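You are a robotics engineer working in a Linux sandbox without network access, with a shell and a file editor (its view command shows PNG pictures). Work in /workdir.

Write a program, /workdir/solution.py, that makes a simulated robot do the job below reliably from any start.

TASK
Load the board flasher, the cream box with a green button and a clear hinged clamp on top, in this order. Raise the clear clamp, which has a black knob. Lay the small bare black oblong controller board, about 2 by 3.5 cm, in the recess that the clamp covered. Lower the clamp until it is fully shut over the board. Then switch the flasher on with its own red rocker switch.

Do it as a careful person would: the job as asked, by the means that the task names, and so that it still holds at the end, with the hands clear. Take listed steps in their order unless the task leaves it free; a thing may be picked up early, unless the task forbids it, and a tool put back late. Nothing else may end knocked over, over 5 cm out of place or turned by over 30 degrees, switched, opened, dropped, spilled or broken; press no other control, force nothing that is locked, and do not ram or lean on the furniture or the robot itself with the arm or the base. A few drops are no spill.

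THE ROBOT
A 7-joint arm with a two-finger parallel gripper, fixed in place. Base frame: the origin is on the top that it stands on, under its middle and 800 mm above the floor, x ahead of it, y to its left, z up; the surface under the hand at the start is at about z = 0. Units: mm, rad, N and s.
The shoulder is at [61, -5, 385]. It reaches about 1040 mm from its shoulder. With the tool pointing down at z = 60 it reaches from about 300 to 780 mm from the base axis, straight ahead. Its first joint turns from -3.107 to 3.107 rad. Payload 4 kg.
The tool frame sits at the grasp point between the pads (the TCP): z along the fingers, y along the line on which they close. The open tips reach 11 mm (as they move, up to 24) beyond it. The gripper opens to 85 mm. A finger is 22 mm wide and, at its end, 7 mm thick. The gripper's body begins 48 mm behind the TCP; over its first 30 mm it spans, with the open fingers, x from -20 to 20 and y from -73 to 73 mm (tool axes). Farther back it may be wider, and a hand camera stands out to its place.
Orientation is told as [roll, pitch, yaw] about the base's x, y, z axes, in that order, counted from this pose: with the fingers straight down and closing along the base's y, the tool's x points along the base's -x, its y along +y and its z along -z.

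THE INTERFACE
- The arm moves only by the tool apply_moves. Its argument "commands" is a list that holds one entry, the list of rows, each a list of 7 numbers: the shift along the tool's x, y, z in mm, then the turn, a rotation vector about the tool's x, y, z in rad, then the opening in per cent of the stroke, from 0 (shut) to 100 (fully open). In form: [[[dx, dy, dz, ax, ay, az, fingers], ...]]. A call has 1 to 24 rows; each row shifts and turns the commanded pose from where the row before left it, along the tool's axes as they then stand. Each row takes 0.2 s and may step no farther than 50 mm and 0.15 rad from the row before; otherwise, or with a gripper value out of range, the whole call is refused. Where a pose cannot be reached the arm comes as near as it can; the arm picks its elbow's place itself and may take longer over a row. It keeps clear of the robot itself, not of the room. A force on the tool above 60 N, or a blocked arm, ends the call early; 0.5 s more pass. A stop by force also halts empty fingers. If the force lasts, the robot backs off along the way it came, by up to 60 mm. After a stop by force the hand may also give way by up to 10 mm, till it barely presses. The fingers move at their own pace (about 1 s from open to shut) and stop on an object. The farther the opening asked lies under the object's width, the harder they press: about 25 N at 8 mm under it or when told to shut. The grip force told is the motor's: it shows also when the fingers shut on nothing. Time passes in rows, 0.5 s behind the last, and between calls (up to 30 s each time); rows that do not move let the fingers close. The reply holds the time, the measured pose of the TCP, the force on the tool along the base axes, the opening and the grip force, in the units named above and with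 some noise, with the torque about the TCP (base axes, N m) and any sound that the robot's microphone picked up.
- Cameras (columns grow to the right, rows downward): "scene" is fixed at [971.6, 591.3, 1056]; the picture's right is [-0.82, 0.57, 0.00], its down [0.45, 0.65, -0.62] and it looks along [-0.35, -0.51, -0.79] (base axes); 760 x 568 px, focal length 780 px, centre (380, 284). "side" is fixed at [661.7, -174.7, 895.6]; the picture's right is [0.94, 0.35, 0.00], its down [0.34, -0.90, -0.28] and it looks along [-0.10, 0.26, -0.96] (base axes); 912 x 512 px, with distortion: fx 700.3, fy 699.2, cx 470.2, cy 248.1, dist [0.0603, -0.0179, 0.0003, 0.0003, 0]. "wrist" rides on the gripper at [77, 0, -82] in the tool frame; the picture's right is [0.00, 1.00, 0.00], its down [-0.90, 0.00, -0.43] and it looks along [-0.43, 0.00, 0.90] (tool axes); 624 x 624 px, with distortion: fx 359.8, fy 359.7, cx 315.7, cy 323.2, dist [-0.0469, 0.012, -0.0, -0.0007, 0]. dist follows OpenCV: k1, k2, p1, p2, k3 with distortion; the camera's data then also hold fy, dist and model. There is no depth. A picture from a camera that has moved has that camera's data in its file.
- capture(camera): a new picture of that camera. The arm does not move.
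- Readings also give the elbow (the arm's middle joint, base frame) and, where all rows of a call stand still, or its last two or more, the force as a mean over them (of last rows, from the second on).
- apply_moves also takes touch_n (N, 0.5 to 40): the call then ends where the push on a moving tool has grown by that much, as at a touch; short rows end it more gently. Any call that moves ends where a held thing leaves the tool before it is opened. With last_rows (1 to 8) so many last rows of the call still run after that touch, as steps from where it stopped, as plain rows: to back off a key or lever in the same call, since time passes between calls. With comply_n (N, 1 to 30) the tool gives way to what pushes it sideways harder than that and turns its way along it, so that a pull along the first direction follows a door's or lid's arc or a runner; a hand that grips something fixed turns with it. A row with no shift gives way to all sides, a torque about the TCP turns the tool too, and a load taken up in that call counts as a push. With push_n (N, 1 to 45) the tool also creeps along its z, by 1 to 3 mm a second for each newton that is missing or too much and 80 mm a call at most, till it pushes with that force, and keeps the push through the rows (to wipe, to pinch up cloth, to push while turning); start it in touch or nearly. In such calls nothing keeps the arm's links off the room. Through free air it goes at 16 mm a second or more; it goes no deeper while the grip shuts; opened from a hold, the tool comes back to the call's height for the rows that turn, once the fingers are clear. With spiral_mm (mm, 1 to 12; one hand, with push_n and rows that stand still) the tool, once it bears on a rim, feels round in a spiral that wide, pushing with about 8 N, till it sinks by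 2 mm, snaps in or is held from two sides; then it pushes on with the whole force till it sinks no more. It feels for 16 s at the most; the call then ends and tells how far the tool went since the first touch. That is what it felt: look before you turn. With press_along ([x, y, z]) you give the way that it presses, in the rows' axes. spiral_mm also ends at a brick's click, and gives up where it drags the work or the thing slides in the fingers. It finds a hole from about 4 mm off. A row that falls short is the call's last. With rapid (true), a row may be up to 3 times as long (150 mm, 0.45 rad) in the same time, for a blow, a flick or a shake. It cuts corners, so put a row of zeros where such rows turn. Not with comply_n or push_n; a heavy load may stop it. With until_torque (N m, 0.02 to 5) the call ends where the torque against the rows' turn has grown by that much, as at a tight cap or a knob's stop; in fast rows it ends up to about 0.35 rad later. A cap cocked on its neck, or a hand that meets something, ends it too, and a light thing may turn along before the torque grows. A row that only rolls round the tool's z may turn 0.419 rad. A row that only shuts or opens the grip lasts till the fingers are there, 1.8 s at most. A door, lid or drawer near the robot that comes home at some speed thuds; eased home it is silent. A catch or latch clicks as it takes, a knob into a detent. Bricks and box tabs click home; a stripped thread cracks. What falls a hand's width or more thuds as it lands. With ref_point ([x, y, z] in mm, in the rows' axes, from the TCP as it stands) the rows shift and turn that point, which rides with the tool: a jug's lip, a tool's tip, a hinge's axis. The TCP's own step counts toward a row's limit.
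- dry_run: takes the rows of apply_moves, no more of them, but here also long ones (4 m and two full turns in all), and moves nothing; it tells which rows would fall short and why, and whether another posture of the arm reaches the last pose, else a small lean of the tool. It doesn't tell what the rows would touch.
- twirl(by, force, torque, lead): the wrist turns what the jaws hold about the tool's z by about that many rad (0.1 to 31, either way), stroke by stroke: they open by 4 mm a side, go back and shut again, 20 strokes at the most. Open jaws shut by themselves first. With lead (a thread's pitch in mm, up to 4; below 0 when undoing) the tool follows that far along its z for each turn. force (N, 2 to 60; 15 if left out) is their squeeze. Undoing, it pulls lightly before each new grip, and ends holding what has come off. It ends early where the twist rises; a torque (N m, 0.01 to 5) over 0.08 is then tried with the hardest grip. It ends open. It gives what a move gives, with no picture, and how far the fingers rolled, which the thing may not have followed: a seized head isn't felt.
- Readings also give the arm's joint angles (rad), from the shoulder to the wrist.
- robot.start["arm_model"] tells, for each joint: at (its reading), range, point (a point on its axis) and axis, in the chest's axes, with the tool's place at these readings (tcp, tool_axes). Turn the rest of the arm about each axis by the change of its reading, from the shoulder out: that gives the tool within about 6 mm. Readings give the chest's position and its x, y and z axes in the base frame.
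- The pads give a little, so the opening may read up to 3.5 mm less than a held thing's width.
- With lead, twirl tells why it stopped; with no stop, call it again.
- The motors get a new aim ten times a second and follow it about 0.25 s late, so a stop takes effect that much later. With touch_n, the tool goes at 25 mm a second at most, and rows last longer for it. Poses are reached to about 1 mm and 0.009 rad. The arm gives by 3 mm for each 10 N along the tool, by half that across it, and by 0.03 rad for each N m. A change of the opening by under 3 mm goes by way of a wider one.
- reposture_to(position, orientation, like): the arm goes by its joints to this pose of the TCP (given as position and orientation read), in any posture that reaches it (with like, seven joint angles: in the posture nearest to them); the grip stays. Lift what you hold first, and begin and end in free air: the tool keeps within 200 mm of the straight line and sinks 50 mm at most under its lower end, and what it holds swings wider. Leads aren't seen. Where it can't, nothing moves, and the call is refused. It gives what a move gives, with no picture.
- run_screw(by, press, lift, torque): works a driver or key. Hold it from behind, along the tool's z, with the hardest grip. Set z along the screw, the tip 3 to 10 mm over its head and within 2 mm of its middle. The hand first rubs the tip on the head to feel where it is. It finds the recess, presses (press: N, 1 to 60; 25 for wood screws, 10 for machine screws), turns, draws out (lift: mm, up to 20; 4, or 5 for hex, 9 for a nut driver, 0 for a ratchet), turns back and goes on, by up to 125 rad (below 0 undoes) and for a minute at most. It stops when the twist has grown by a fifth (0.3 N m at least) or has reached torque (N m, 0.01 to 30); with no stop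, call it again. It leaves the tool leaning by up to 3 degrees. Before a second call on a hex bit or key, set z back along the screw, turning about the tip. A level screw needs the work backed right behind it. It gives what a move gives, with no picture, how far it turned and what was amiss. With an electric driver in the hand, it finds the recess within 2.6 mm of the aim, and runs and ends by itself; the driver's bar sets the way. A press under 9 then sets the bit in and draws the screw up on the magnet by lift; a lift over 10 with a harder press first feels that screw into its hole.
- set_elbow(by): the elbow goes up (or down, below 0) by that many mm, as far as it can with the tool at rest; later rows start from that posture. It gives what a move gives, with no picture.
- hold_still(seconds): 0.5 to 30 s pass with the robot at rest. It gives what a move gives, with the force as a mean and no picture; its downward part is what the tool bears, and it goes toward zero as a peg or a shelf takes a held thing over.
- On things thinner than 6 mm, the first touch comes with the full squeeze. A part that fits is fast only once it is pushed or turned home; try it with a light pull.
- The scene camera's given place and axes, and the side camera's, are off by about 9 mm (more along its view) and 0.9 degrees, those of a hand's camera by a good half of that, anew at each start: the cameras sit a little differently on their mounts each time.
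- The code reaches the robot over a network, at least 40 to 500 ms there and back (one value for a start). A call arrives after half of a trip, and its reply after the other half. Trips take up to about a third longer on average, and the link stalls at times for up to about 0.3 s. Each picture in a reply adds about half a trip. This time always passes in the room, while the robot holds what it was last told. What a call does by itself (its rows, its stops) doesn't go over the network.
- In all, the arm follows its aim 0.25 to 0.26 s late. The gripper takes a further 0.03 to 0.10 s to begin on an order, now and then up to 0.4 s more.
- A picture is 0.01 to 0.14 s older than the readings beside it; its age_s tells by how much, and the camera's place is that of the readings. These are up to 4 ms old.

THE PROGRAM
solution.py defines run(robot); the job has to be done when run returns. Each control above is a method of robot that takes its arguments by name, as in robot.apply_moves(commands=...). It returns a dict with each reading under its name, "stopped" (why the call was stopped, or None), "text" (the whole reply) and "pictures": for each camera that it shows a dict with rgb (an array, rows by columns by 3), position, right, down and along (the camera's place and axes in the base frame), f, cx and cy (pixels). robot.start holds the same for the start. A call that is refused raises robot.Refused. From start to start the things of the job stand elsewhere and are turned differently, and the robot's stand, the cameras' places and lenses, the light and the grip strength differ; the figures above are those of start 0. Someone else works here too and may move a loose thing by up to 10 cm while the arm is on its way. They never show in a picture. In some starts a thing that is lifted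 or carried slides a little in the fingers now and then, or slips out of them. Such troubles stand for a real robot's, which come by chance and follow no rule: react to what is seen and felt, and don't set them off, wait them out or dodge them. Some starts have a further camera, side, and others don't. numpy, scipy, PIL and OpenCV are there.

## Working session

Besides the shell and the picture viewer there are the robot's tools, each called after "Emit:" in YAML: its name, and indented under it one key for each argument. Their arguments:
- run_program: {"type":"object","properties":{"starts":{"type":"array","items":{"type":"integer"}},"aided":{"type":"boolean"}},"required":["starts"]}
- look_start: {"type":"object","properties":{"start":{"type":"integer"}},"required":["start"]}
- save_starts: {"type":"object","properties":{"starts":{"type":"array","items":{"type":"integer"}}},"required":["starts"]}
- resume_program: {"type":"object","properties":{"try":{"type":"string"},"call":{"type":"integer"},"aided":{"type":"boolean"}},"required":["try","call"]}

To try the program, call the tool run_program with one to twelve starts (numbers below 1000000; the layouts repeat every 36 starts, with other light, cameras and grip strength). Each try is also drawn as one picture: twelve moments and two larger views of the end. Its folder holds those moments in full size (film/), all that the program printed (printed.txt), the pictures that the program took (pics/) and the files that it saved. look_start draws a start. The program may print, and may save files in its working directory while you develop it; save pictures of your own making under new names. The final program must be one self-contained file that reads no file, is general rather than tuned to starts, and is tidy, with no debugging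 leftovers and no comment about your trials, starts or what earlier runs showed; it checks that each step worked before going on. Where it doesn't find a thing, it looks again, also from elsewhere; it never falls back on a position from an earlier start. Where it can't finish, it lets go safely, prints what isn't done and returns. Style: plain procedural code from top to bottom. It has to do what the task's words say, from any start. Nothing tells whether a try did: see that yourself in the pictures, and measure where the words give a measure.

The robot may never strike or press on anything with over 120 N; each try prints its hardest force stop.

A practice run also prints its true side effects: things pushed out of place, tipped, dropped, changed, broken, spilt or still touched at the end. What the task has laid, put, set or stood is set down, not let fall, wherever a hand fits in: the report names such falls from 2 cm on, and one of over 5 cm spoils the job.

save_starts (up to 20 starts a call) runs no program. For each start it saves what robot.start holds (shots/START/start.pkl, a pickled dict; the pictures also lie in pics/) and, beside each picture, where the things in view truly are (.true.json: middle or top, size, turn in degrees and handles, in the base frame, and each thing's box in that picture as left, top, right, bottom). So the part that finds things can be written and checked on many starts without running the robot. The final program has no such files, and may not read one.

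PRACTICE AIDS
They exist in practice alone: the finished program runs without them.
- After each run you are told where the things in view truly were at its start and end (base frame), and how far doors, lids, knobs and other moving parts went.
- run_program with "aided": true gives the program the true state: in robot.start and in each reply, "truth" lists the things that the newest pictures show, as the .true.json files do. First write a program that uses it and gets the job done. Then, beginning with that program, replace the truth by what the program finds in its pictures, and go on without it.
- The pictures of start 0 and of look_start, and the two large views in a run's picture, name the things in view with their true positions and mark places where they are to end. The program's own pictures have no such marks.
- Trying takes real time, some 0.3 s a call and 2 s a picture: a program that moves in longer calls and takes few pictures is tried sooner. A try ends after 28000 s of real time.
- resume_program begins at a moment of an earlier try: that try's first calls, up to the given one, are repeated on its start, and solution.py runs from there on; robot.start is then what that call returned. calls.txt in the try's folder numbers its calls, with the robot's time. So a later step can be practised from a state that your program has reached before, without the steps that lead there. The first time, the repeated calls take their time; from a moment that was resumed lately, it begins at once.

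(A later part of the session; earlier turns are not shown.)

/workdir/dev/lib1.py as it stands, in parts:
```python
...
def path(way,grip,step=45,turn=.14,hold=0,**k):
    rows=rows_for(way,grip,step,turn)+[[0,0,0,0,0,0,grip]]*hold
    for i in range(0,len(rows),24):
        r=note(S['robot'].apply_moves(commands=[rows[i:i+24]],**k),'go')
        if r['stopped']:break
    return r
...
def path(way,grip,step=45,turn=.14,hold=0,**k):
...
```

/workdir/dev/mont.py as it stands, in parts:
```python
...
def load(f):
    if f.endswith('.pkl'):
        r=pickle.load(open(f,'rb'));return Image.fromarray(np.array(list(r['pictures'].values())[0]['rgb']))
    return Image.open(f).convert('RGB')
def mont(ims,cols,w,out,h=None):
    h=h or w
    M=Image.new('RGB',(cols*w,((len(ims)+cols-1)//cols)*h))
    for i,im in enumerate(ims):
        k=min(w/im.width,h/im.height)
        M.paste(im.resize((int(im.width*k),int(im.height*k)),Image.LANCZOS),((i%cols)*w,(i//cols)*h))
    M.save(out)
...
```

```bash
cd /workdir; cat dev/p2_see.py
```

```text
# ---------------------------------------------------------------- seeing the flasher

def spot_flasher(view):
    """Rough pose of the cream top around a green button as (score, pose); the score is 0 if none shows."""
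    red, green, blue = np.moveaxis(cv2.GaussianBlur(view["rgb"], (0, 0), 0.8).astype(float), 2, 0)
    greenish = (green > 1.22 * red + 5) & (green > 1.08 * blue + 5)
    count, _, stats, middles = cv2.connectedComponentsWithStats(greenish.astype(np.uint8))
    points = grid(np.arange(-56, 97, 8), np.arange(-86, 77, 8), TOP_Z).reshape(-1, 3)
    outside = np.max(np.abs(points[:, :2] - [20, -5]) - [60, 65], axis=1)
    under_clamp = (np.abs(points[:, 0]) < 26) & (np.abs(points[:, 1] - 5) < 50)
    on_top = (outside < -2) & ~under_clamp & (np.linalg.norm(points - BUTTON, axis=1) > 15)
    ring = np.array([17 * turn(a * EZ) @ EX for a in np.arange(0, 6.28, 0.4)]) - [0, 0, 5]
    best = 0.0, None
    for blob in range(1, count):
        button = on_level(view, middles[blob], BUTTON[2])[0]
        area = stats[blob, cv2.CC_STAT_AREA] * pixel_size(view, button) ** 2
        cream = np.median(sample(view["white"], project(view, button + ring)))
        if not 90 < area < 1100 or cream < 1.25 * np.median(view["white"]):
            continue
        for yaw in np.radians(np.arange(0, 360, 3)):
            pose = button - turn(yaw * EZ) @ BUTTON, turn(yaw * EZ)
            pixels = project(view, to_base(pose, points))
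            seen = in_picture(view, pixels)
            if np.mean(seen[on_top]) < 0.4 or not np.any(seen & (outside > 2)):
                continue
            bright = np.clip((sample(view["white"], pixels) / cream - 0.6) / 0.25, 0, 1)
            score = bright[seen & on_top].mean() - bright[seen & (outside > 2)].mean()
            if score > best[0]:
                best = score, pose
    return best


def walls(x0, x1, y0, y1, top, foot, inset, darker, facing=1):
    """Points along the four walls of an upright block (or, with facing -1, of a hollow).

    A row holds x, y, the way the wall faces (x, y), the heights of its top and its foot, and
    +1 or -1 as the picture gets darker or brighter that way. A foot of nan gives no contrast.
    """
    rows = []
    for x in np.arange(x0 + inset, x1 - inset + 0.1, (x1 - x0 - 2 * inset) / 11):
        rows += [(x, y0, 0, -facing), (x, y1, 0, facing)]
    for y in np.arange(y0 + inset, y1 - inset + 0.1, (y1 - y0 - 2 * inset) / 11):
        rows += [(x0, y, -facing, 0), (x1, y, facing, 0)]
    return np.array([row + (top, foot, darker) for row in rows])


def case_walls():
    case = walls(-39.7, 79.7, -69.7, 59.7, TOP_Z - 0.7, np.nan, 8, 1)
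    case[case[:, 3] == -1, 5] = TOP_Z - 1.5
    return np.vstack([case, walls(45, 65, -29, -11, BUTTON[2] - 0.5, TOP_Z, 3, -1)])


def nest_walls():
    frame = walls(-17.5, 17.5, -25.1, 25.1, RIM_Z, TOP_Z, 2, -1)
    frame[(frame[:, 3] == 1) & (np.abs(frame[:, 0]) < 9.5), 1] += 0.6
    return np.vstack([frame, walls(-9.5, 9.5, -17.1, 17.7, RIM_Z, TOP_Z, 2, -1, facing=-1)])


def find_edges(view, pose, model, reach):
    """Look across each wall's outline for the step in whiteness; gives model points, pixels and directions."""
    facing = np.c_[model[:, 2:4], np.zeros(len(model))]
    points = model[:, [0, 1, 4]]
    shows = np.sum((to_local(pose, camera_pose(view)[0]) - points) * facing, axis=1) > 0
    points[shows, 2] = model[shows, 5]
    usable = np.isfinite(points[:, 2])
    points, facing, darker = points[usable], facing[usable], model[usable, 6]
    pixels = project(view, to_base(pose, points))
    along = project(view, to_base(pose, points + np.cross(EZ, facing))) - pixels
    along /= np.linalg.norm(along, axis=1, keepdims=True)
    across = along[:, ::-1] * [1, -1]
    across *= np.sign(np.sum(across * (project(view, to_base(pose, points + facing)) - pixels), axis=1))[:, None]
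    span = reach / pixel_size(view, pose[0] + TOP_Z * EZ) + 1.5
    steps = np.arange(-span, span, 0.1)
    line = pixels[:, None] + across[:, None] * steps[:, None]
    profile = np.mean([sample(view["white"], line + along[:, None] * k) for k in (-1.5, -0.5, 0.5, 1.5)], axis=0)
    slope = -darker[:, None] * gaussian_filter(profile, (0, 6), order=(0, 1), mode="nearest") * 10
    peak = slope.argmax(axis=1)
    good = (slope.max(axis=1) > 8) & (peak > 5) & (peak < len(steps) - 6) & in_picture(view, pixels)
    return points[good], (pixels + across * steps[peak, None])[good], across[good], len(points)


def fit_flasher(views, pose, model, reaches):
    """Refine the flasher's pose on its edges. Gives the pose and the share of the edges that agree."""
    def posed(x):
        return x[:3], turn(x[3] * EZ)

    def misses(x):
        gaps = [np.sum((project(view, to_base(posed(x), points)) - pixels) * across, axis=1)
                for view, (points, pixels, across, _) in zip(views, edges)]
        return np.concatenate(gaps + [[0.3 * (x[2] - pose[0][2])]])

    x = np.r_[pose[0], heading(pose[1][:, 0])]
    for reach in reaches:
        edges = [find_edges(view, posed(x), model, reach) for view in views]
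        x = least_squares(misses, x, loss="cauchy", f_scale=0.4 * reach, x_scale=[1, 1, 1, 0.02]).x
    return posed(x), np.sum(np.abs(misses(x)) < 1.2) / sum(edge[3] for edge in edges)


def clamp_angle(views, flasher):
    """The clamp's angle: where on its arc the knob shows as a dark disc in all views."""
    angles = np.radians(np.arange(-3, 109, 0.5))
    knobs = to_base(flasher, [knob_point(angle) for angle in angles])
    circle = np.array([[np.cos(a), np.sin(a), 0] for a in np.arange(0, 6.28, 0.26)])
    scores = np.zeros(len(angles))
    for view in views:
        shade = np.log(view["grey"] + 15)
        rim = circle @ camera_pose(view)[1].T
        inner, outer = (np.mean([sample(shade, project(view, knobs[:, None] + r * rim)) for r in radii], axis=(0, 2))
                        for radii in ((2, 4, 5, 6), (7.5, 8.5, 9.5)))
        scores += (outer - inner) / len(views)
    return angles[scores.argmax()], scores.max()


# ---------------------------------------------------------------- seeing the board

def board_print(points, blur):
    """How much white print and how much gold pad the board's face shows at these points."""
    step = 0.1
    x, y = np.meshgrid(np.arange(-14, 14.01, step), np.arange(-22, 22.01, step))
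    white = np.zeros(x.shape)
    for half_width, y0, y1, shade in ((3.0, 1.3, 6.3, 1.0), (2.9, -6.5, 0.8, 0.8),
                                      (5.0, -9.3, -6.7, 0.85), (4.25, -11.9, -9.3, 0.8)):
        white[(np.abs(x) < half_width) & (y > y0) & (y <= y1)] = shade
    white[np.hypot(x, y - 3.8) < 1.1] = 0
    gold = np.zeros(x.shape)
    pads = [(side * 3, row) for side in (-1, 1) for row in range(12)] + [(column, 0) for column in range(-2, 3)]
    for column, row in pads:
        gold[np.hypot(x - 2.54 * column, y + 14.9 - 2.54 * row) < 0.95] = 1
    where = (points[..., :2] + [14, 22]) / step
    return [sample(gaussian_filter(layer, blur / step), where) for layer in (white, gold)]


def off_socket(points):
    """The USB socket is left out: it stands above the face and its shine changes."""
    return (np.abs(points[..., 0]) > 6.0) | (points[..., 1] < 7.0)


def spot_boards(view, z, middle, radius, count):
    """The most board-like places on a level near a point, best first, as (score, pose)."""
    step = 0.9
    offsets = np.arange(-radius, radius, step)
    places = grid(middle[0] + offsets, middle[1] + offsets, z)
    pixels = project(view, places).astype(np.float32)
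    shade = np.sqrt(view["rgb"].max(axis=2).astype(np.float32))
    shade = cv2.GaussianBlur(shade, (0, 0), 0.5 * step / pixel_size(view, np.r_[middle[:2], z]))
    flat = cv2.remap(shade, pixels[..., 0], pixels[..., 1], cv2.INTER_LINEAR, borderMode=cv2.BORDER_REPLICATE)
    half = 24
    patch = grid(np.arange(-half, half + 1) * step, np.arange(-half, half + 1) * step, 0)
    yaws = np.radians(np.arange(0, 360, 7.5))
    local = np.array([patch @ turn(yaw * EZ) for yaw in yaws])
    white, gold = board_print(local, 0.8)
    outside = np.max(np.abs(local[..., :2]) - [BOARD_WIDTH / 2, BOARD_LENGTH / 2], axis=-1)
    looks = (np.sqrt(white + 0.35 * gold + 0.6 * np.clip(outside / 1.6 + 0.5, 0, 1) + 0.05)).astype(np.float32)
    masks = ((outside < 2) & off_socket(local)).astype(np.float32)
    scores = np.array([cv2.matchTemplate(flat, look, cv2.TM_CCOEFF_NORMED, mask=mask)
                       for look, mask in zip(looks, masks)])
    scores[~np.isfinite(scores) | (scores > 1)] = 0
    best = scores.max(axis=0) * in_picture(view, pixels)[half:-half, half:-half]
    found = []
    for _ in range(count):
        row, column = np.unravel_index(best.argmax(), best.shape)
        yaw = yaws[scores[:, row, column].argmax()]
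        found.append((best[row, column], (places[row + half, column + half], turn(yaw * EZ))))
        cv2.circle(best, (int(column), int(row)), half, 0, -1)
    return found


def fit_board(views, pose, slack, blurs=(1.2, 0.5, 0.0)):
    """Refine the board's pose on its print and pads. Gives the pose and how alike they look (0 to 1).

    The slack tells how far (mm) its height and how far (rad) its tilt may be off the given pose.
    """
    points = grid(np.arange(-8.4, 8.5, 0.4), np.arange(-16, 14.5, 0.4), 0).reshape(-1, 3)
    points = points[off_socket(points)]

    def posed(x):
        return compose(pose, (x[:3], turn(x[3:])))

    def unexplained(x):
        parts = []
        for view, image, basis in layers:
            seen = sample(image, project(view, to_base(posed(x), points)))
            seen = (seen - seen.mean()) / (seen.std() + 1e-3)
            parts.append(seen - basis @ (basis.T @ seen))
        return np.concatenate(parts)

    def misses(x):
        return np.r_[unexplained(x), x[2] / slack[0], x[3:5] / slack[1]]

    x = np.zeros(6)
    for blur in blurs:
        layers = []
        for view in views:
            size = pixel_size(view, pose[0])
            image = gaussian_filter(view["grey"], blur / size)
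            white, gold = board_print(points, np.hypot(blur, 0.75 * size))
            layers.append((view, image, np.linalg.qr(np.c_[white, gold, np.ones(len(points))])[0]))
        x = least_squares(misses, x, x_scale=[1, 1, 1, 0.05, 0.05, 0.05], max_nfev=25).x
    return posed(x), 1 - np.mean(unexplained(x) ** 2)
```

```bash
cd /workdir; cat dev/p3_move.py; cat dev/devwrap.py; cat dev/x1.py; cat dev/x2.py; cat dev/pr.sh; cat dev/truth.py; cat dev/mont.py
```

```text
# ---------------------------------------------------------------- moving

def begin(robot):
    model = robot.start["arm_model"]
    joints = np.array(model["point"], float)
    state.update(robot=robot, reply=robot.start, mount=np.zeros(6), opening=STROKE, views=[])
    state["command"] = tool_pose()
    state["shoulder"] = np.array(robot.start["chest position"]) + joints[1]
    state["wrist_to_tcp"] = np.linalg.norm(joints[5] - model["tcp"])
    state["span"] = np.linalg.norm(joints[3] - joints[1]) + np.linalg.norm(joints[5] - joints[3]) - 12


def tool_pose():
    reply = state["reply"]
    return np.array(reply["position"], float), Rotation.from_euler("xyz", reply["orientation"]).as_matrix() @ DOWN


def force():
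    return np.array(state["reply"].get("mean force", state["reply"]["contact_force"]), float)


def grip_width():
    return state["reply"]["grip_width"]


def shifted(pose, shift):
    return pose[0] + shift, pose[1]


def in_reach(pose):
    return np.linalg.norm(pose[0] - state["wrist_to_tcp"] * pose[1][:, 2] - state["shoulder"]) < state["span"]


def azimuth(point):
    return heading(point - state["shoulder"])


def move(poses, opening=None, step=40.0, rest=0, **options):
    """Go through these tool poses in straight lines. Gives why the move was stopped, or None."""
    if opening is not None:
        state["opening"] = opening
    fingers = float(np.clip(100 * state["opening"] / STROKE, 0, 100))
    position, axes = state["command"]
    rows = []
    for goal, goal_axes in poses:
        spin = turn_vector(axes.T @ goal_axes)
        count = int(max(1, np.ceil(np.linalg.norm(goal - position) / step), np.ceil(np.linalg.norm(spin) / 0.13)))
        for _ in range(count):
            rows.append([*map(float, (goal - position) @ axes / count), *map(float, spin / count), fingers])
            axes = axes @ turn(spin / count)
        position = goal
    rows += [[0.0] * 6 + [fingers]] * rest
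    for first in range(0, len(rows), 24):
        state["reply"] = state["robot"].apply_moves(commands=[rows[first:first + 24]], **options)
        if state["reply"]["stopped"]:
            state["command"] = tool_pose()
            return state["reply"]["stopped"]
    state["command"] = position, axes
    return None


def set_fingers(opening):
    move([], opening, rest=3)


def settle(goal, tolerance=0.3, tries=4):
    """Nudge the command until the measured pose of the fingertips is the wanted one."""
    for attempt in range(tries + 1):
        now = tool_pose()
        miss = to_base(goal, TIP * EZ) - to_base(now, TIP * EZ)
        spin = turn_vector(goal[1] @ now[1].T)
        if np.linalg.norm(miss) < tolerance and np.linalg.norm(spin) < 0.03 * tolerance:
            return True
        if attempt < tries:
            position, axes = state["command"]
            move([(position + goal[0] - now[0], turn(spin) @ axes)], rest=1)
    return False


def leaning(yaw, lean):
    """Tool axes for a yaw (0: camera towards -x) and a lean given as a level rotation vector."""
    return turn(lean) @ turn(yaw * EZ) @ DOWN


def yaw_and_lean(axes):
    pivot = np.cross(-EZ, axes[:, 2])
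    lean = pivot * np.arcsin(np.linalg.norm(pivot)) / max(np.linalg.norm(pivot), 1e-9)
    return heading((turn(-lean) @ axes @ DOWN)[:, 0]), lean


def outward_lean(point, angle):
    return angle * turn(azimuth(point) * EZ) @ -EY


def travel(goal, height, opening=None):
    """Rise to that height, cross to above the goal, turning the way the wrist allows, and go down to it."""
    start, start_axes = state["command"]
    (start_yaw, start_lean), (goal_yaw, goal_lean) = yaw_and_lean(start_axes), yaw_and_lean(goal[1])
    joints = state["reply"]["joint angles"]
    wound = joints[6] + joints[4] * np.cos(joints[5])
    start_twist = wound + wrap(start_yaw - np.pi - azimuth(start) - wound)
    goal_twist = wrap(goal_yaw - np.pi - azimuth(goal[0]))
    first, last = np.r_[start[:2], max(start[2], height)], np.r_[goal[0][:2], max(goal[0][2], height)]
    count = int(max(1, np.ceil(abs(goal_twist - start_twist) / 0.115), np.ceil(np.linalg.norm(last - first) / 35)))
    poses = []
    for share in np.linspace(0, 1, count + 1):
        position = first + share * (last - first)
        yaw = np.pi + azimuth(position) + start_twist + share * (goal_twist - start_twist)
        lean = start_lean + share * (goal_lean - start_lean)
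        for extra in np.arange(0, 0.6, 0.02):
            pose = position, leaning(yaw, lean + outward_lean(position, extra))
            if in_reach(pose):
                break
        poses.append(pose)
    if move(poses + [goal], opening, rest=1):
        raise Unfinished("the arm was stopped on its way")


def viewpoint(target, distance, yaw, lean):
    """The tool pose that has the wrist camera look at the target, leaning out as far as the reach asks."""
    for angle in np.arange(lean, 1.0, 0.02):
        axes = leaning(yaw, outward_lean(target, angle))
        sight = np.array([-np.sin(CAMERA_TILT), 0, np.cos(CAMERA_TILT)])
        pose = target - axes @ (CAMERA_IN_TOOL + distance * sight), axes
        if in_reach(pose):
            break
    return pose


def capture(camera="wrist"):
    return make_view(state["robot"].capture(camera=camera)["pictures"][camera], camera == "wrist")


def look_at(target, distance, twist=0.0, lean=CAMERA_TILT):
    """A wrist picture of the target. At twist 0 the camera rides on the side away from the robot."""
    pose = viewpoint(target, distance, np.pi + azimuth(target) + twist, lean)
    travel(pose, min(160.0, pose[0][2] + 40), STROKE)
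    return capture()



import pickle as _pk
np.set_printoptions(precision=2,suppress=True,linewidth=160)
def show(po): return f"{np.round(po[0],2)} rpy {np.round(Rotation.from_matrix(po[1]).as_euler('xyz',degrees=True),2)}"
class _Spy:
    def __init__(s,r): s.r=r;s.start=r.start;s.Refused=r.Refused;s.n=0;s.log=[]
    def __getattr__(s,k):
        def f(**a):
            r=getattr(s.r,k)(**a);s.n+=1
            s.log.append((s.n,k,a,{x:y for x,y in r.items() if x!='pictures'}))
            if 'position' in r:
                extra=[l for l in r['text'].split('\n') if l.split(':')[0] not in ('t','position','orientation','contact_force','grip_width','gripper_force','joint angles','elbow','chest position','chest axes','ft_torque','mean force','mean torque',"joints allow a turn about the tool's z of")]
                print(f"   #{s.n} {k[:7]} t{r['t']} {r['position']} {r['orientation']} F{r.get('mean force',r['contact_force'])} w{r['grip_width']} {r['gripper_force']} q{np.round(r['joint angles'],2)}",r['stopped'] or '',*extra)
            elif 'truth' in r:
                print(f'   #{s.n} {k}',*[(t['name'].split()[-1],*[t[x] for x in ('now','top','yaw','tilt') if x in t],*([t['centre'],t['foot_top_z']] if t['name']=='controller board' else [])) for t in r['truth'] if t['name'] in('flasher clamp','controller board','flasher switch','flasher nest')])
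            else: print(f'   #{s.n} {k}',r['text'][:300].replace('\n',' | '))
            return r
        return f
_run=run
def run(robot):
    spy=_Spy(robot)
    try:_run(spy)
    finally:_pk.dump((spy.log,state.get('mount')),open('log.pkl','wb'))
def knob_tool(fl,a,axes): return to_base(fl,knob_point(a))-axes@[3,0,TIP-5],axes
def run(robot):
    begin(robot)
    sc,fl=max((spot_flasher(make_view(p,False)) for c,p in robot.start['pictures'].items() if c!='wrist'),key=lambda x:x[0])
    sc,bd=spot_boards(make_view(robot.start['pictures']['scene'],False),7,np.array([500,0,0]),200,1)[0]
    mid=to_base(fl,[10,-5,45])
    vs=[look_at(mid,*a) for a in ((220,1.3,.15),(300,0,.44),(220,0,.75),(190,0,.44),(220,-1.3,.15))]
    print(calibrate_mount(vs),state['mount'][:3],state['mount'][3:]*57.3)
    fl,q=fit_flasher(vs,spot_flasher(vs[1])[1],case_walls(),(6,3,1.5));print('FL',show(fl),q)
    fl=(fl[0]+[0,0,1],fl[1])
    axes=fl[1]@leaning(np.pi/2,np.zeros(3))
    g=knob_tool(fl,0,axes)
    travel(shifted(g,15*EZ),150,26);settle(shifted(g,15*EZ));move([g],step=5);set_fingers(0)
    move([knob_tool(fl,a,axes) for a in np.linspace(0,CLAMP_OPEN,23)[1:]]);set_fingers(26)
    move([shifted(state['command'],40*EZ)])
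    vn=[look_at(to_base(fl,[0,0,45]),*a) for a in ((250,-1.3,.15),(250,0,.44))]
    fl,q=fit_flasher(vn,fl,nest_walls(),(3,1.5,1));print('NEST',show(fl),q)
    v=look_at(bd[0],280,0,.2)
    sc,bd=spot_boards(v,7,bd[0],100,1)[0];print('BD',sc,show(bd))
    ax=bd[1]@leaning(np.pi/2,np.zeros(3))
    travel((bd[0]+[0,0,100],ax),150,26);v2=capture()
    bd,q=fit_board([v,v2],bd,(3,.3));print('BD',show(bd),q)
    ax=bd[1]@leaning(np.pi/2,np.zeros(3))
    g=(to_base(bd,[0,0,-1.6])-ax[:,2]*TIP,ax)
    move([shifted(g,12*EZ)]);settle(shifted(g,12*EZ));v3=capture()
    b1,q=fit_board([v3],bd,(3,.3));print('BD near',show(b1),q)
    move([shifted(g,3*EZ)]);settle(shifted(g,3*EZ))
    print('goal',show(g))
    move([shifted(state['command'],-6*EZ)],step=1,touch_n=2)
    move([],rest=4);capture()
    for i in range(3): move([shifted(state['command'],.3*EZ)],rest=4)
    set_fingers(0);inhand=compose(inverse(tool_pose()),b1);print('expect',show(inhand));capture()
    move([shifted(state['command'],30*EZ)],step=10,rest=1)
    v=capture();b2,q=fit_board([v],compose(tool_pose(),inhand),(3,.3));inhand=compose(inverse(tool_pose()),b2);print('inhand',show(inhand),q)
    seat=compose(fl,(np.array([0,0,RIM_Z+1.6+1.0]),np.eye(3)))
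    g=compose(seat,inverse(inhand))
    travel(shifted(g,80*EZ),150);v=capture()
    f2,q=fit_flasher([v],fl,nest_walls(),(1.5,1));print('NEST',show(f2),q)
    b2,q=fit_board([v],compose(tool_pose(),inhand),(3,.3));inhand=compose(inverse(tool_pose()),b2);print('inhand',show(inhand),q)
    g=compose(seat,inverse(inhand));print('goal',show(g))
    move([shifted(g,45*EZ)],rest=1);capture()
    move([shifted(g,4*EZ)],rest=1);settle(shifted(g,4*EZ),.15,6)
    move([shifted(state['command'],-4*EZ)],rest=1);settle(g,.15,6)
    move([],rest=8);v=capture()
    b2,q=fit_board([v],compose(tool_pose(),inhand),(3,.3));print('in nest frame',show(compose(inverse(fl),b2)),q)
    set_fingers(24);v=capture()
    b2,q=fit_board([v],shifted(b2,-4*EZ),(3,.3));print('in nest frame',show(compose(inverse(fl),b2)),q)
    move([shifted(state['command'],40*EZ)],rest=1);v=capture()
    b2,q=fit_board([v],b2,(3,.3));print('in nest frame',show(compose(inverse(fl),b2)),q)
def run(robot):
    begin(robot)
    sc,bd=spot_boards(make_view(robot.start['pictures']['scene'],False),7,np.array([500,0,0]),200,1)[0]
    vs=[look_at(bd[0],*a) for a in ((220,1.3,.15),(300,0,.2),(220,-1.3,.15))]
    print(calibrate_mount(vs),state['mount'][:3],state['mount'][3:]*57.3)
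    bd=spot_boards(vs[1],7,bd[0],60,1)[0][1]
    ax=bd[1]@leaning(np.pi/2,np.zeros(3))
    travel((bd[0]+[0,0,70],ax),150,26)
    for pitch,shut in ((0,0),(0,12),(0,0),(.05,0),(.05,12),(-.05,0),(-.1,0),(.1,0),(.2,12),(-.2,0),(-.35,0),(.35,0)):
        v=capture();bd=spot_boards(v,7,bd[0],45,1)[0][1];bd,q=fit_board([v],bd,(3,.3));print('=====',pitch,shut,'BD',show(bd),q)
        ax=turn(heading(bd[1][:,0])*EZ)@turn(-pitch*EX)@leaning(np.pi/2,np.zeros(3))
        k=np.clip(pitch/.2,-1,1)
        g=(to_base(bd,[0,0,-1.6])-ax@[-8*k,0,TIP]+EZ*abs(np.sin(pitch))*(11-8*abs(k)),ax)
        move([shifted(g,20*EZ)]);move([shifted(g,4*EZ)],rest=1)
        move([shifted(state['command'],-8*EZ)],step=1,touch_n=4);print('touch dz',tool_pose()[0][2]-g[0][2])
        set_fingers(shut);inhand=compose(inverse(tool_pose()),bd);print('expect',show(inhand),'w',grip_width())
        c=state['command']
        move([shifted(c,20*EZ)],step=10,rest=1)
        if grip_width()>15:
            v=capture();b2,q=fit_board([v],compose(tool_pose(),(inhand[0]*[1,0,1],inhand[1])),(3,.3),(.6,0));inhand=compose(inverse(tool_pose()),b2);print('inhand',show(inhand),q)
            move([shifted(c,1.5*EZ)],step=5,rest=1)
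        set_fingers(26);move([shifted(c,45*EZ)],rest=1)
#!/bin/bash
# print a try's log, tersely
sed -e 's/ q\[[^]]*\]//' -e 's/; the commanded pose.*//' -e 's/apply_m //' /workdir/runs/$1*/printed.txt | cut -c1-${2:-200}
import json,glob,pickle,numpy as np
def truth(s):
    T={}
    for f in sorted(glob.glob(f'/workdir/shots/{s}/pics/*.true.json')):
        for t in json.load(open(f))['things']:
            T.setdefault(t['name'],t)
    return T
def start(s): return pickle.load(open(f'/workdir/shots/{s}/start.pkl','rb'))
if __name__=='__main__':
  for s in range(36):
    T=truth(s); st=start(s)
    c=T.get('flasher clamp',{});b=T.get('controller board',{});n=T.get('flasher nest',{});w=T.get('flasher switch',{})
    print(s,'tcp',st['position'],st['orientation'],list(st['pictures']),st['chest position'])
    print('   clamp',c.get('handles'),c.get('pivot'),c.get('axis'),c.get('now'),c.get('shut_open'),'nest',n.get('top'),n.get('size'),n.get('yaw'))
    print('   board',b.get('centre'),b.get('size'),b.get('yaw'),b.get('tilt'),b.get('foot_top_z'),'sw',w.get('pivot'),w.get('handles'),w.get('now'))
import sys,pickle,numpy as np
from PIL import Image
def load(f):
    if f.endswith('.pkl'):
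        r=pickle.load(open(f,'rb'));return Image.fromarray(np.array(list(r['pictures'].values())[0]['rgb']))
    return Image.open(f).convert('RGB')
def mont(ims,cols,w,out,h=None):
    h=h or w
    M=Image.new('RGB',(cols*w,((len(ims)+cols-1)//cols)*h))
    for i,im in enumerate(ims):
        k=min(w/im.width,h/im.height)
        M.paste(im.resize((int(im.width*k),int(im.height*k)),Image.LANCZOS),((i%cols)*w,(i//cols)*h))
    M.save(out)
if __name__=='__main__':
    mont([load(f) for f in sys.argv[3:]],int(sys.argv[1]),int(sys.argv[2]),'/workdir/dev/z.png')
```

View /workdir/start0/pics/000_scene.png

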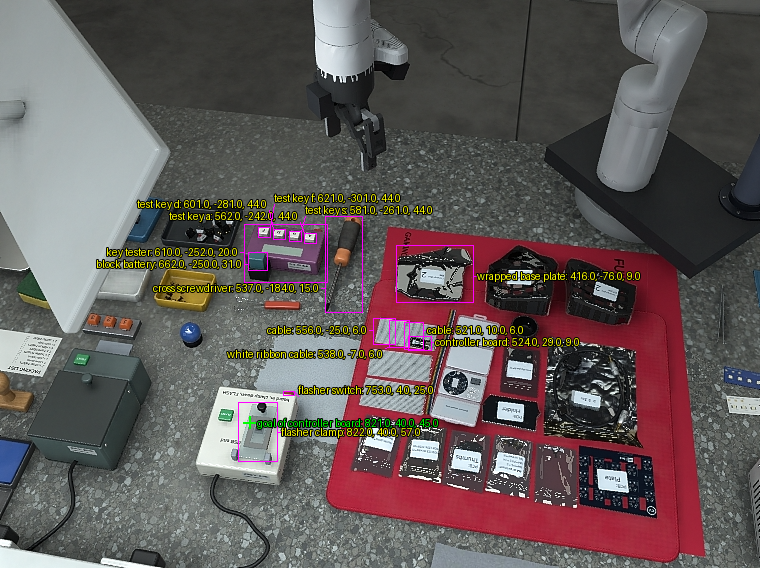

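```bash
cd /workdir; ls runs; ls runs/*; ls runs/004*/pics | head -60; cat dev/t5.py dev/t6.py; python3 -c "
import json
for t in json.load(open('shots/0/pics/000_scene.true.json'))['things']: print(t)"; python3 -c "import scipy,cv2,numpy;print(scipy.__version__,cv2.__version__,numpy.__version__)"
```

```text
003_start26
004_start21
005_start24
006_start24
007_start26
runs/003_start26:
b0.pkl
b1.pkl
b2.pkl
calls.txt
f0.pkl
f1.pkl
f2.pkl
f3.pkl
f4.pkl
f5.pkl
f6.pkl
film
film.png
pics
printed.txt
shut.pkl
solution.py

runs/004_start21:
calls.txt
f0.pkl
f1.pkl
f2.pkl
f3.pkl
film
film.png
k0.pkl
k1.pkl
k2.pkl
k3.pkl
k4.pkl
k5.pkl
k6.pkl
o0.pkl
o1.pkl
o2.pkl
pics
printed.txt
s0.pkl
s1.pkl
s2.pkl
solution.py

runs/005_start24:
calls.txt
film
film.png
log.pkl
pics
printed.txt
solution.py

runs/006_start24:
calls.txt
film
film.png
log.pkl
pics
printed.txt
solution.py

runs/007_start26:
calls.txt
film
film.png
log.pkl
pics
printed.txt
solution.py
000_scene.json
000_scene.png
000_side.json
000_side.png
000_wrist.json
000_wrist.png
004_wrist.json
004_wrist.png
007_wrist.json
007_wrist.png
009_wrist.json
009_wrist.png
012_wrist.json
012_wrist.png
014_wrist.json
014_wrist.png
015_scene.json
015_scene.png
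017_wrist.json
017_wrist.png
019_wrist.json
019_wrist.png
028_wrist.json
028_wrist.png
030_wrist.json
030_wrist.png
031_scene.json
031_scene.png
043_wrist.json
043_wrist.png
044_scene.json
044_scene.png
047_wrist.json
047_wrist.png
051_wrist.json
051_wrist.png
054_wrist.json
054_wrist.png
058_wrist.json
058_wrist.png
exec(open('p1_head.py').read()+open('p2_see.py').read())
import truth,time,sys
np.set_printoptions(precision=2,suppress=True,linewidth=160)
state['mount']=np.zeros(6)
for s in range(36):
    T=truth.truth(s);st=truth.start(s);n=T['flasher nest'];b=T['controller board'];out=f'{s:2d}'
    for c,p in st['pictures'].items():
        v=make_view(p,c=='wrist');sc,po=spot_flasher(v)
        out+=f' | {c[:2]} {sc:.2f} '+('' if po is None else f"{np.linalg.norm(po[0][:2]-n['top'][:2]):3.0f} {np.degrees(wrap(heading(po[1][:,0])-np.radians(n['yaw']))):3.0f}")
    out+=' || '
    for c,p in st['pictures'].items():
        v=make_view(p,c=='wrist');t=time.time()
        f=spot_boards(v,7,np.array(b['centre'])+[20,30,0],280,3)
        out+=f' {c[:2]} '+' '.join(f"{sc:.2f}"+('*' if np.linalg.norm(po[0][:2]-b['centre'][:2])<35 else '') for sc,po in f)
    print(out,round(time.time()-t,1))
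exec(open('p1_head.py').read()+open('p2_see.py').read())
import truth,time,sys,pickle
np.set_printoptions(precision=2,suppress=True,linewidth=160)
def V(D,n): return make_view(pickle.load(open(f'../runs/{D}/{n}.pkl','rb'))['pictures']['wrist'],True)
def show(po): return f"{po[0]} rpy {Rotation.from_matrix(po[1]).as_euler('xyz',degrees=True)}"
def resid(views,po,model):
    for v in views:
        pts,px,ac,n=find_edges(v,po,model,1.5)
        e=np.sum((px-project(v,to_base(po,pts)))*ac,1)*pixel_size(v,po[0]+45*EZ)
        groups={}
        for p,x in zip(pts,e):
            r=model[np.argmin(np.linalg.norm(model[:,:2]-p[:2],axis=1))]
            groups.setdefault((('x%.0f'%r[0]) if r[2] else ('y%.0f'%r[1]))+('b' if p[2]!=r[4] else ''),[]).append(x)
        print('     ',' '.join(f'{k}:{np.median(g):.2f}' for k,g in sorted(groups.items())))
if __name__=='__main__':
  for D,fs in (('003_start26',[f'f{i}' for i in range(7)]),('004_start21',['f0','f1','f2','f3'])):
    state['mount']=np.zeros(6)
    vs=[V(D,n) for n in fs];t=time.time();print(calibrate_mount(vs),state['mount'],time.time()-t)
    sc,po=spot_flasher(vs[0]);print(sc,show(po))
    t=time.time();po,q=fit_flasher(vs,po,case_walls(),(6,3,1.5));print(show(po),q,time.time()-t);resid(vs,po,case_walls())
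    print('clamp',clamp_angle(vs,po),[clamp_angle([v],po) for v in vs[:2]])
    if D[2]=='3':
        bs=[V(D,n) for n in ('b0','b1','b2','shut')]
        sc,b=spot_boards(bs[0],7,np.array([500,-30,0]),100,1)[0];print(sc,show(b))
        t=time.time();b,q=fit_board(bs,b,(3,.3));print(show(b),q,time.time()-t)
        for v in bs: b1,q=fit_board([v],b,(3,.3));print('  ',show(b1),q)
    else:
        os_=[V(D,n) for n in ('k6','o0','o1','o2')]
        p2,q=fit_flasher(os_[1:],po,nest_walls(),(3,1.5,1));print('nest',show(p2),q);resid(os_,p2,nest_walls());resid(os_,p2,case_walls())
        for v in os_: p1,q=fit_flasher([v],p2,nest_walls(),(1.5,1));print('  ',show(p1),q)
        print('clamp',clamp_angle(os_[1:],p2),[clamp_angle([v],po) for v in os_])
{'name': 'flasher clamp', 'centre': [822.0, 40.0, 57.0], 'handles': [[801.0, 18.0, 71.0]], 'moves': 'turns', 'axis': [-0.73, 0.69, 0.0], 'pivot': [850.0, 70.0, 56.0], 'now': -0.0, 'shut_open': [0.0, 105.0], 'box': [238, 402, 277, 461]}
{'name': 'controller board', 'centre': [524.0, 29.0, 9.0], 'size': [18.0, 34.0, 5.0], 'yaw': 39.0, 'tilt': 0, 'foot_top_z': [7.0, 11.0], 'box': [408, 336, 431, 350]}
{'name': 'flasher nest', 'top': [821.0, 40.0, 45.0], 'size': [19.0, 34.0], 'yaw': -43.0}
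{'name': 'flasher switch', 'centre': [753.0, 4.0, 25.0], 'handles': [[750.0, 1.0, 24.0]], 'moves': 'turns', 'axis': [-0.73, 0.69, 0.0], 'pivot': [754.0, 4.0, 25.0], 'now': -12.0, 'shut_open': [-12.0, 12.0], 'box': [283, 391, 294, 395]}
{'name': 'test key a', 'centre': [562.0, -242.0, 44.0], 'handles': [[562.0, -242.0, 48.0]], 'moves': 'slides', 'axis': [0.0, 0.0, -1.0], 'now': -0.0, 'shut_open': [0.0, 4.0], 'box': [304, 233, 316, 243]}
{'name': 'test key s', 'centre': [581.0, -261.0, 44.0], 'handles': [[581.0, -261.0, 48.0]], 'moves': 'slides', 'axis': [0.0, 0.0, -1.0], 'now': -0.0, 'shut_open': [0.0, 4.0], 'box': [289, 231, 301, 241]}
{'name': 'cross screwdriver', 'centre': [537.0, -184.0, 15.0], 'size': [204.0, 34.0, 31.0], 'yaw': 43.0, 'tilt': 0, 'foot_top_z': [0.0, 31.0], 'handles': [[496.0, -222.0, 15.0]], 'box': [325, 216, 362, 312]}
{'name': 'test key d', 'centre': [601.0, -281.0, 44.0], 'handles': [[601.0, -281.0, 48.0]], 'moves': 'slides', 'axis': [0.0, 0.0, -1.0], 'now': -0.0, 'shut_open': [0.0, 4.0], 'box': [273, 229, 285, 239]}
{'name': 'key tester switch', 'centre': [539.0, -256.0, 21.0], 'handles': [[536.0, -259.0, 20.0]], 'moves': 'turns', 'axis': [-0.71, 0.71, 0.0], 'pivot': [539.0, -255.0, 21.0], 'now': -12.0, 'shut_open': [-12.0, 12.0]}
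{'name': 'key tester', 'centre': [610.0, -252.0, 20.0], 'size': [130.0, 101.0, 39.0], 'yaw': -45.0, 'tilt': 0, 'foot_top_z': [0.0, 39.0], 'box': [244, 224, 327, 282]}
{'name': 'test key f', 'centre': [621.0, -301.0, 44.0], 'handles': [[621.0, -301.0, 48.0]], 'moves': 'slides', 'axis': [0.0, 0.0, -1.0], 'now': -0.0, 'shut_open': [0.0, 4.0], 'box': [258, 227, 270, 237]}
{'name': 'block battery', 'centre': [662.0, -250.0, 31.0], 'size': [26.0, 18.0, 48.0], 'yaw': -45.0, 'tilt': 0, 'foot_top_z': [7.0, 55.0], 'box': [248, 252, 267, 270]}
{'name': 'wrapped base plate', 'centre': [416.0, -76.0, 9.0], 'size': [131.0, 127.0, 11.0], 'yaw': -45.0, 'tilt': 3, 'foot_top_z': [1.0, 18.0], 'box': [396, 245, 473, 302]}
{'name': 'cable', 'centre': [556.0, -25.0, 6.0], 'moves': 'turns', 'axis': [0.71, 0.7, 0.0], 'pivot': [547.0, -16.0, 6.0], 'now': 0.0, 'shut_open': [-55.0, 55.0], 'box': [373, 318, 395, 344]}
{'name': 'white ribbon cable', 'centre': [538.0, -7.0, 6.0], 'size': [25.0, 50.0, 2.0], 'yaw': -45.0, 'tilt': 0, 'foot_top_z': [5.0, 7.0], 'box': [389, 320, 409, 347]}
{'name': 'cable', 'centre': [521.0, 10.0, 6.0], 'moves': 'turns', 'axis': [0.71, 0.7, 0.0], 'pivot': [530.0, 2.0, 6.0], 'now': -0.0, 'shut_open': [-55.0, 55.0], 'box': [404, 322, 423, 349]}
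1.16.1 4.12.0 2.3.5
```

```bash
cd /workdir; ./dev/pr.sh 007 140 | grep -v '^   #' ; ls runs/007*/pics | grep png | tr '\n' ' '; ls runs/005*/pics | grep png | tr '\n' ' '; ls runs/006*/pics | grep png| tr '\n' ' '; cat runs/007*/pics/$(ls runs/007*/pics | grep wrist.json | tail -1)
```

```text
True [ 2.14 -0.54 -7.23] [0.02 0.13 0.25]
===== 0 0 BD [503.64 -35.52   7.06] rpy [  0.96   0.14 -45.16] 0.89754409208171
touch dz -0.0620846985080874
expect [ 0.9   0.73 23.24] rpy [-179.04   -0.14  -89.86] w 8.8
===== 0 12 BD [507.09 -33.68   6.97] rpy [  1.6    0.83 -45.33] 0.9012251524448173
touch dz -0.06792547620234757
expect [ 1.25  0.01 23.33] rpy [-178.35   -0.83  -90.15] w 11.6
===== 0 0 BD [507.27 -34.73   7.09] rpy [  2.03   0.95 -45.28] 0.909367970706931
touch dz 0.10902587597702507
expect [-0.    0.21 23.41] rpy [-178.37   -0.95  -90.25] w 9.0
===== 0.05 0 BD [509.68 -33.35   7.11] rpy [  5.1    0.53 -45.94] 0.9222246259168039
touch dz -0.23642253963903315
expect [-1.92  0.05 22.23] rpy [-172.2    -0.55  -89.57] w 18.0
inhand [-1.87 -0.34 22.23] rpy [-171.05   -0.8   -90.91] 0.41613809698737525
===== 0.05 12 BD [510.04 -34.68   7.24] rpy [  4.81   0.46 -46.05] 0.8730664859207643
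touch dz -0.06375983830047716
expect [-1.82  0.07 22.3 ] rpy [-172.1    -0.61  -90.38] w 17.9
inhand [-1.88 -1.05 22.06] rpy [-171.45   -0.63  -90.06] 0.8230339273347167
===== -0.05 0 BD [510.36 -35.26   7.11] rpy [  4.35   0.53 -46.58] 0.9272237535057283
touch dz -0.030611246272169268
expect [ 2.31  0.43 24.21] rpy [-178.57   -0.28  -89.73] w 8.8
===== -0.1 0 BD [511.46 -35.46   7.02] rpy [  4.51   1.09 -46.89] 0.9138387365161138
touch dz -0.20962004524228206
expect [ 4.96  0.39 26.51] rpy [178.61  -1.22 -90.08] w 0.0
===== 0.1 0 BD [510.61 -37.18   7.04] rpy [  1.62   0.79 -47.27] 0.9063074233657349
touch dz -0.2183536385307363
expect [-3.55 -0.37 23.74] rpy [-173.     -0.79  -90.01] w 0.1
===== 0.2 12 BD [512.56 -40.93   7.05] rpy [  1.42   0.22 -51.25] 0.9064054888019516
touch dz -0.07777131227614476
expect [-7.72 -0.01 22.57] rpy [-167.29   -0.22  -90.  ] w 17.5
inhand [-7.84 -0.29 22.56] rpy [-164.84    0.74  -90.25] 0.400615687674291
===== -0.2 0 BD [513.3  -42.46   7.04] rpy [  2.71   0.77 -50.87] 0.8895935447290134
touch dz -0.062078197382327005
expect [ 6.92  0.6  22.75] rpy [171.53  -0.91 -90.07] w 16.8
===== -0.35 0 BD [520.14 -47.6    7.26] rpy [  0.86   0.01 -43.43] 0.9085473647721358
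touch dz -0.42612787287989917
expect [ 7.97 -0.32 22.58] rpy [160.69  -0.07 -90.14] w 17.9
inhand [ 7.96 -0.74 22.57] rpy [161.01  -0.72 -90.11] 0.7569591520417329
===== 0.35 0 BD [520.32 -48.66   7.1 ] rpy [  0.86   0.75 -44.63] 0.9057232094592672
touch dz -0.06689573561301643
expect [-8.4   0.72 22.69] rpy [-159.26   -0.69  -90.3 ] w 17.5
inhand [-8.46 -0.25 22.64] rpy [-155.03   -3.08  -89.87] 0.32033120797841386
000_scene.png 000_side.png 000_wrist.png 004_wrist.png 007_wrist.png 009_wrist.png 012_wrist.png 022_wrist.png 032_wrist.png 042_wrist.png 049_wrist.png 054_wrist.png 062_wrist.png 067_wrist.png 077_wrist.png 087_wrist.png 097_wrist.png 104_wrist.png 109_wrist.png 118_wrist.png 125_wrist.png 130_wrist.png 137_wrist.png 000_scene.png 000_side.png 000_wrist.png 004_wrist.png 007_wrist.png 009_wrist.png 011_wrist.png 014_wrist.png 030_wrist.png 032_wrist.png 035_wrist.png 038_wrist.png 045_wrist.png 055_wrist.png 061_wrist.png 063_wrist.png 066_wrist.png 068_wrist.png 087_wrist.png 089_wrist.png 092_wrist.png 000_scene.png 000_side.png 000_wrist.png 002_wrist.png 016_wrist.png 018_wrist.png 023_wrist.png 030_wrist.png 033_wrist.png 038_wrist.png 045_wrist.png 047_wrist.png {"position": [489.9, -81.8, 153.4], "right": [-0.7111, 0.7031, -0.0012], "down": [0.6997, 0.7078, 0.0976], "along": [0.0695, 0.0686, -0.9952], "f": 359.8, "cx": 315.7, "cy": 323.2, "fy": 359.7, "dist": [-0.0469, 0.012, -0.0, -0.0007, 0], "model": "radial", "age_s": 0.064}
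```

```bash
cd /workdir; python3 - <<'E'
from PIL import Image
import sys
sys.path.insert(0,'dev')
from mont import mont
D='runs/007_start26/pics/'
ims=[Image.open(D+f'{n}_wrist.png').convert('RGB').crop((212,330,420,538)) for n in ('049','062','104','125','137','130')]
mont(ims,3,420,'dev/z.png')
E
python3 dev/mont.py 3 500 runs/005*/pics/{063,066,068,087,089,092}_wrist.png; cp dev/z.png dev/z2.png; python3 - <<'E'
from PIL import Image
import sys
sys.path.insert(0,'dev')
from mont import mont
D='runs/007_start26/pics/'
ims=[Image.open(D+f'{n}_wrist.png').convert('RGB').crop((212,230,420,438)) for n in ('049','062','104','125','137','130')]
mont(ims,3,420,'dev/z.png')
E
```

```text
(no output)
```

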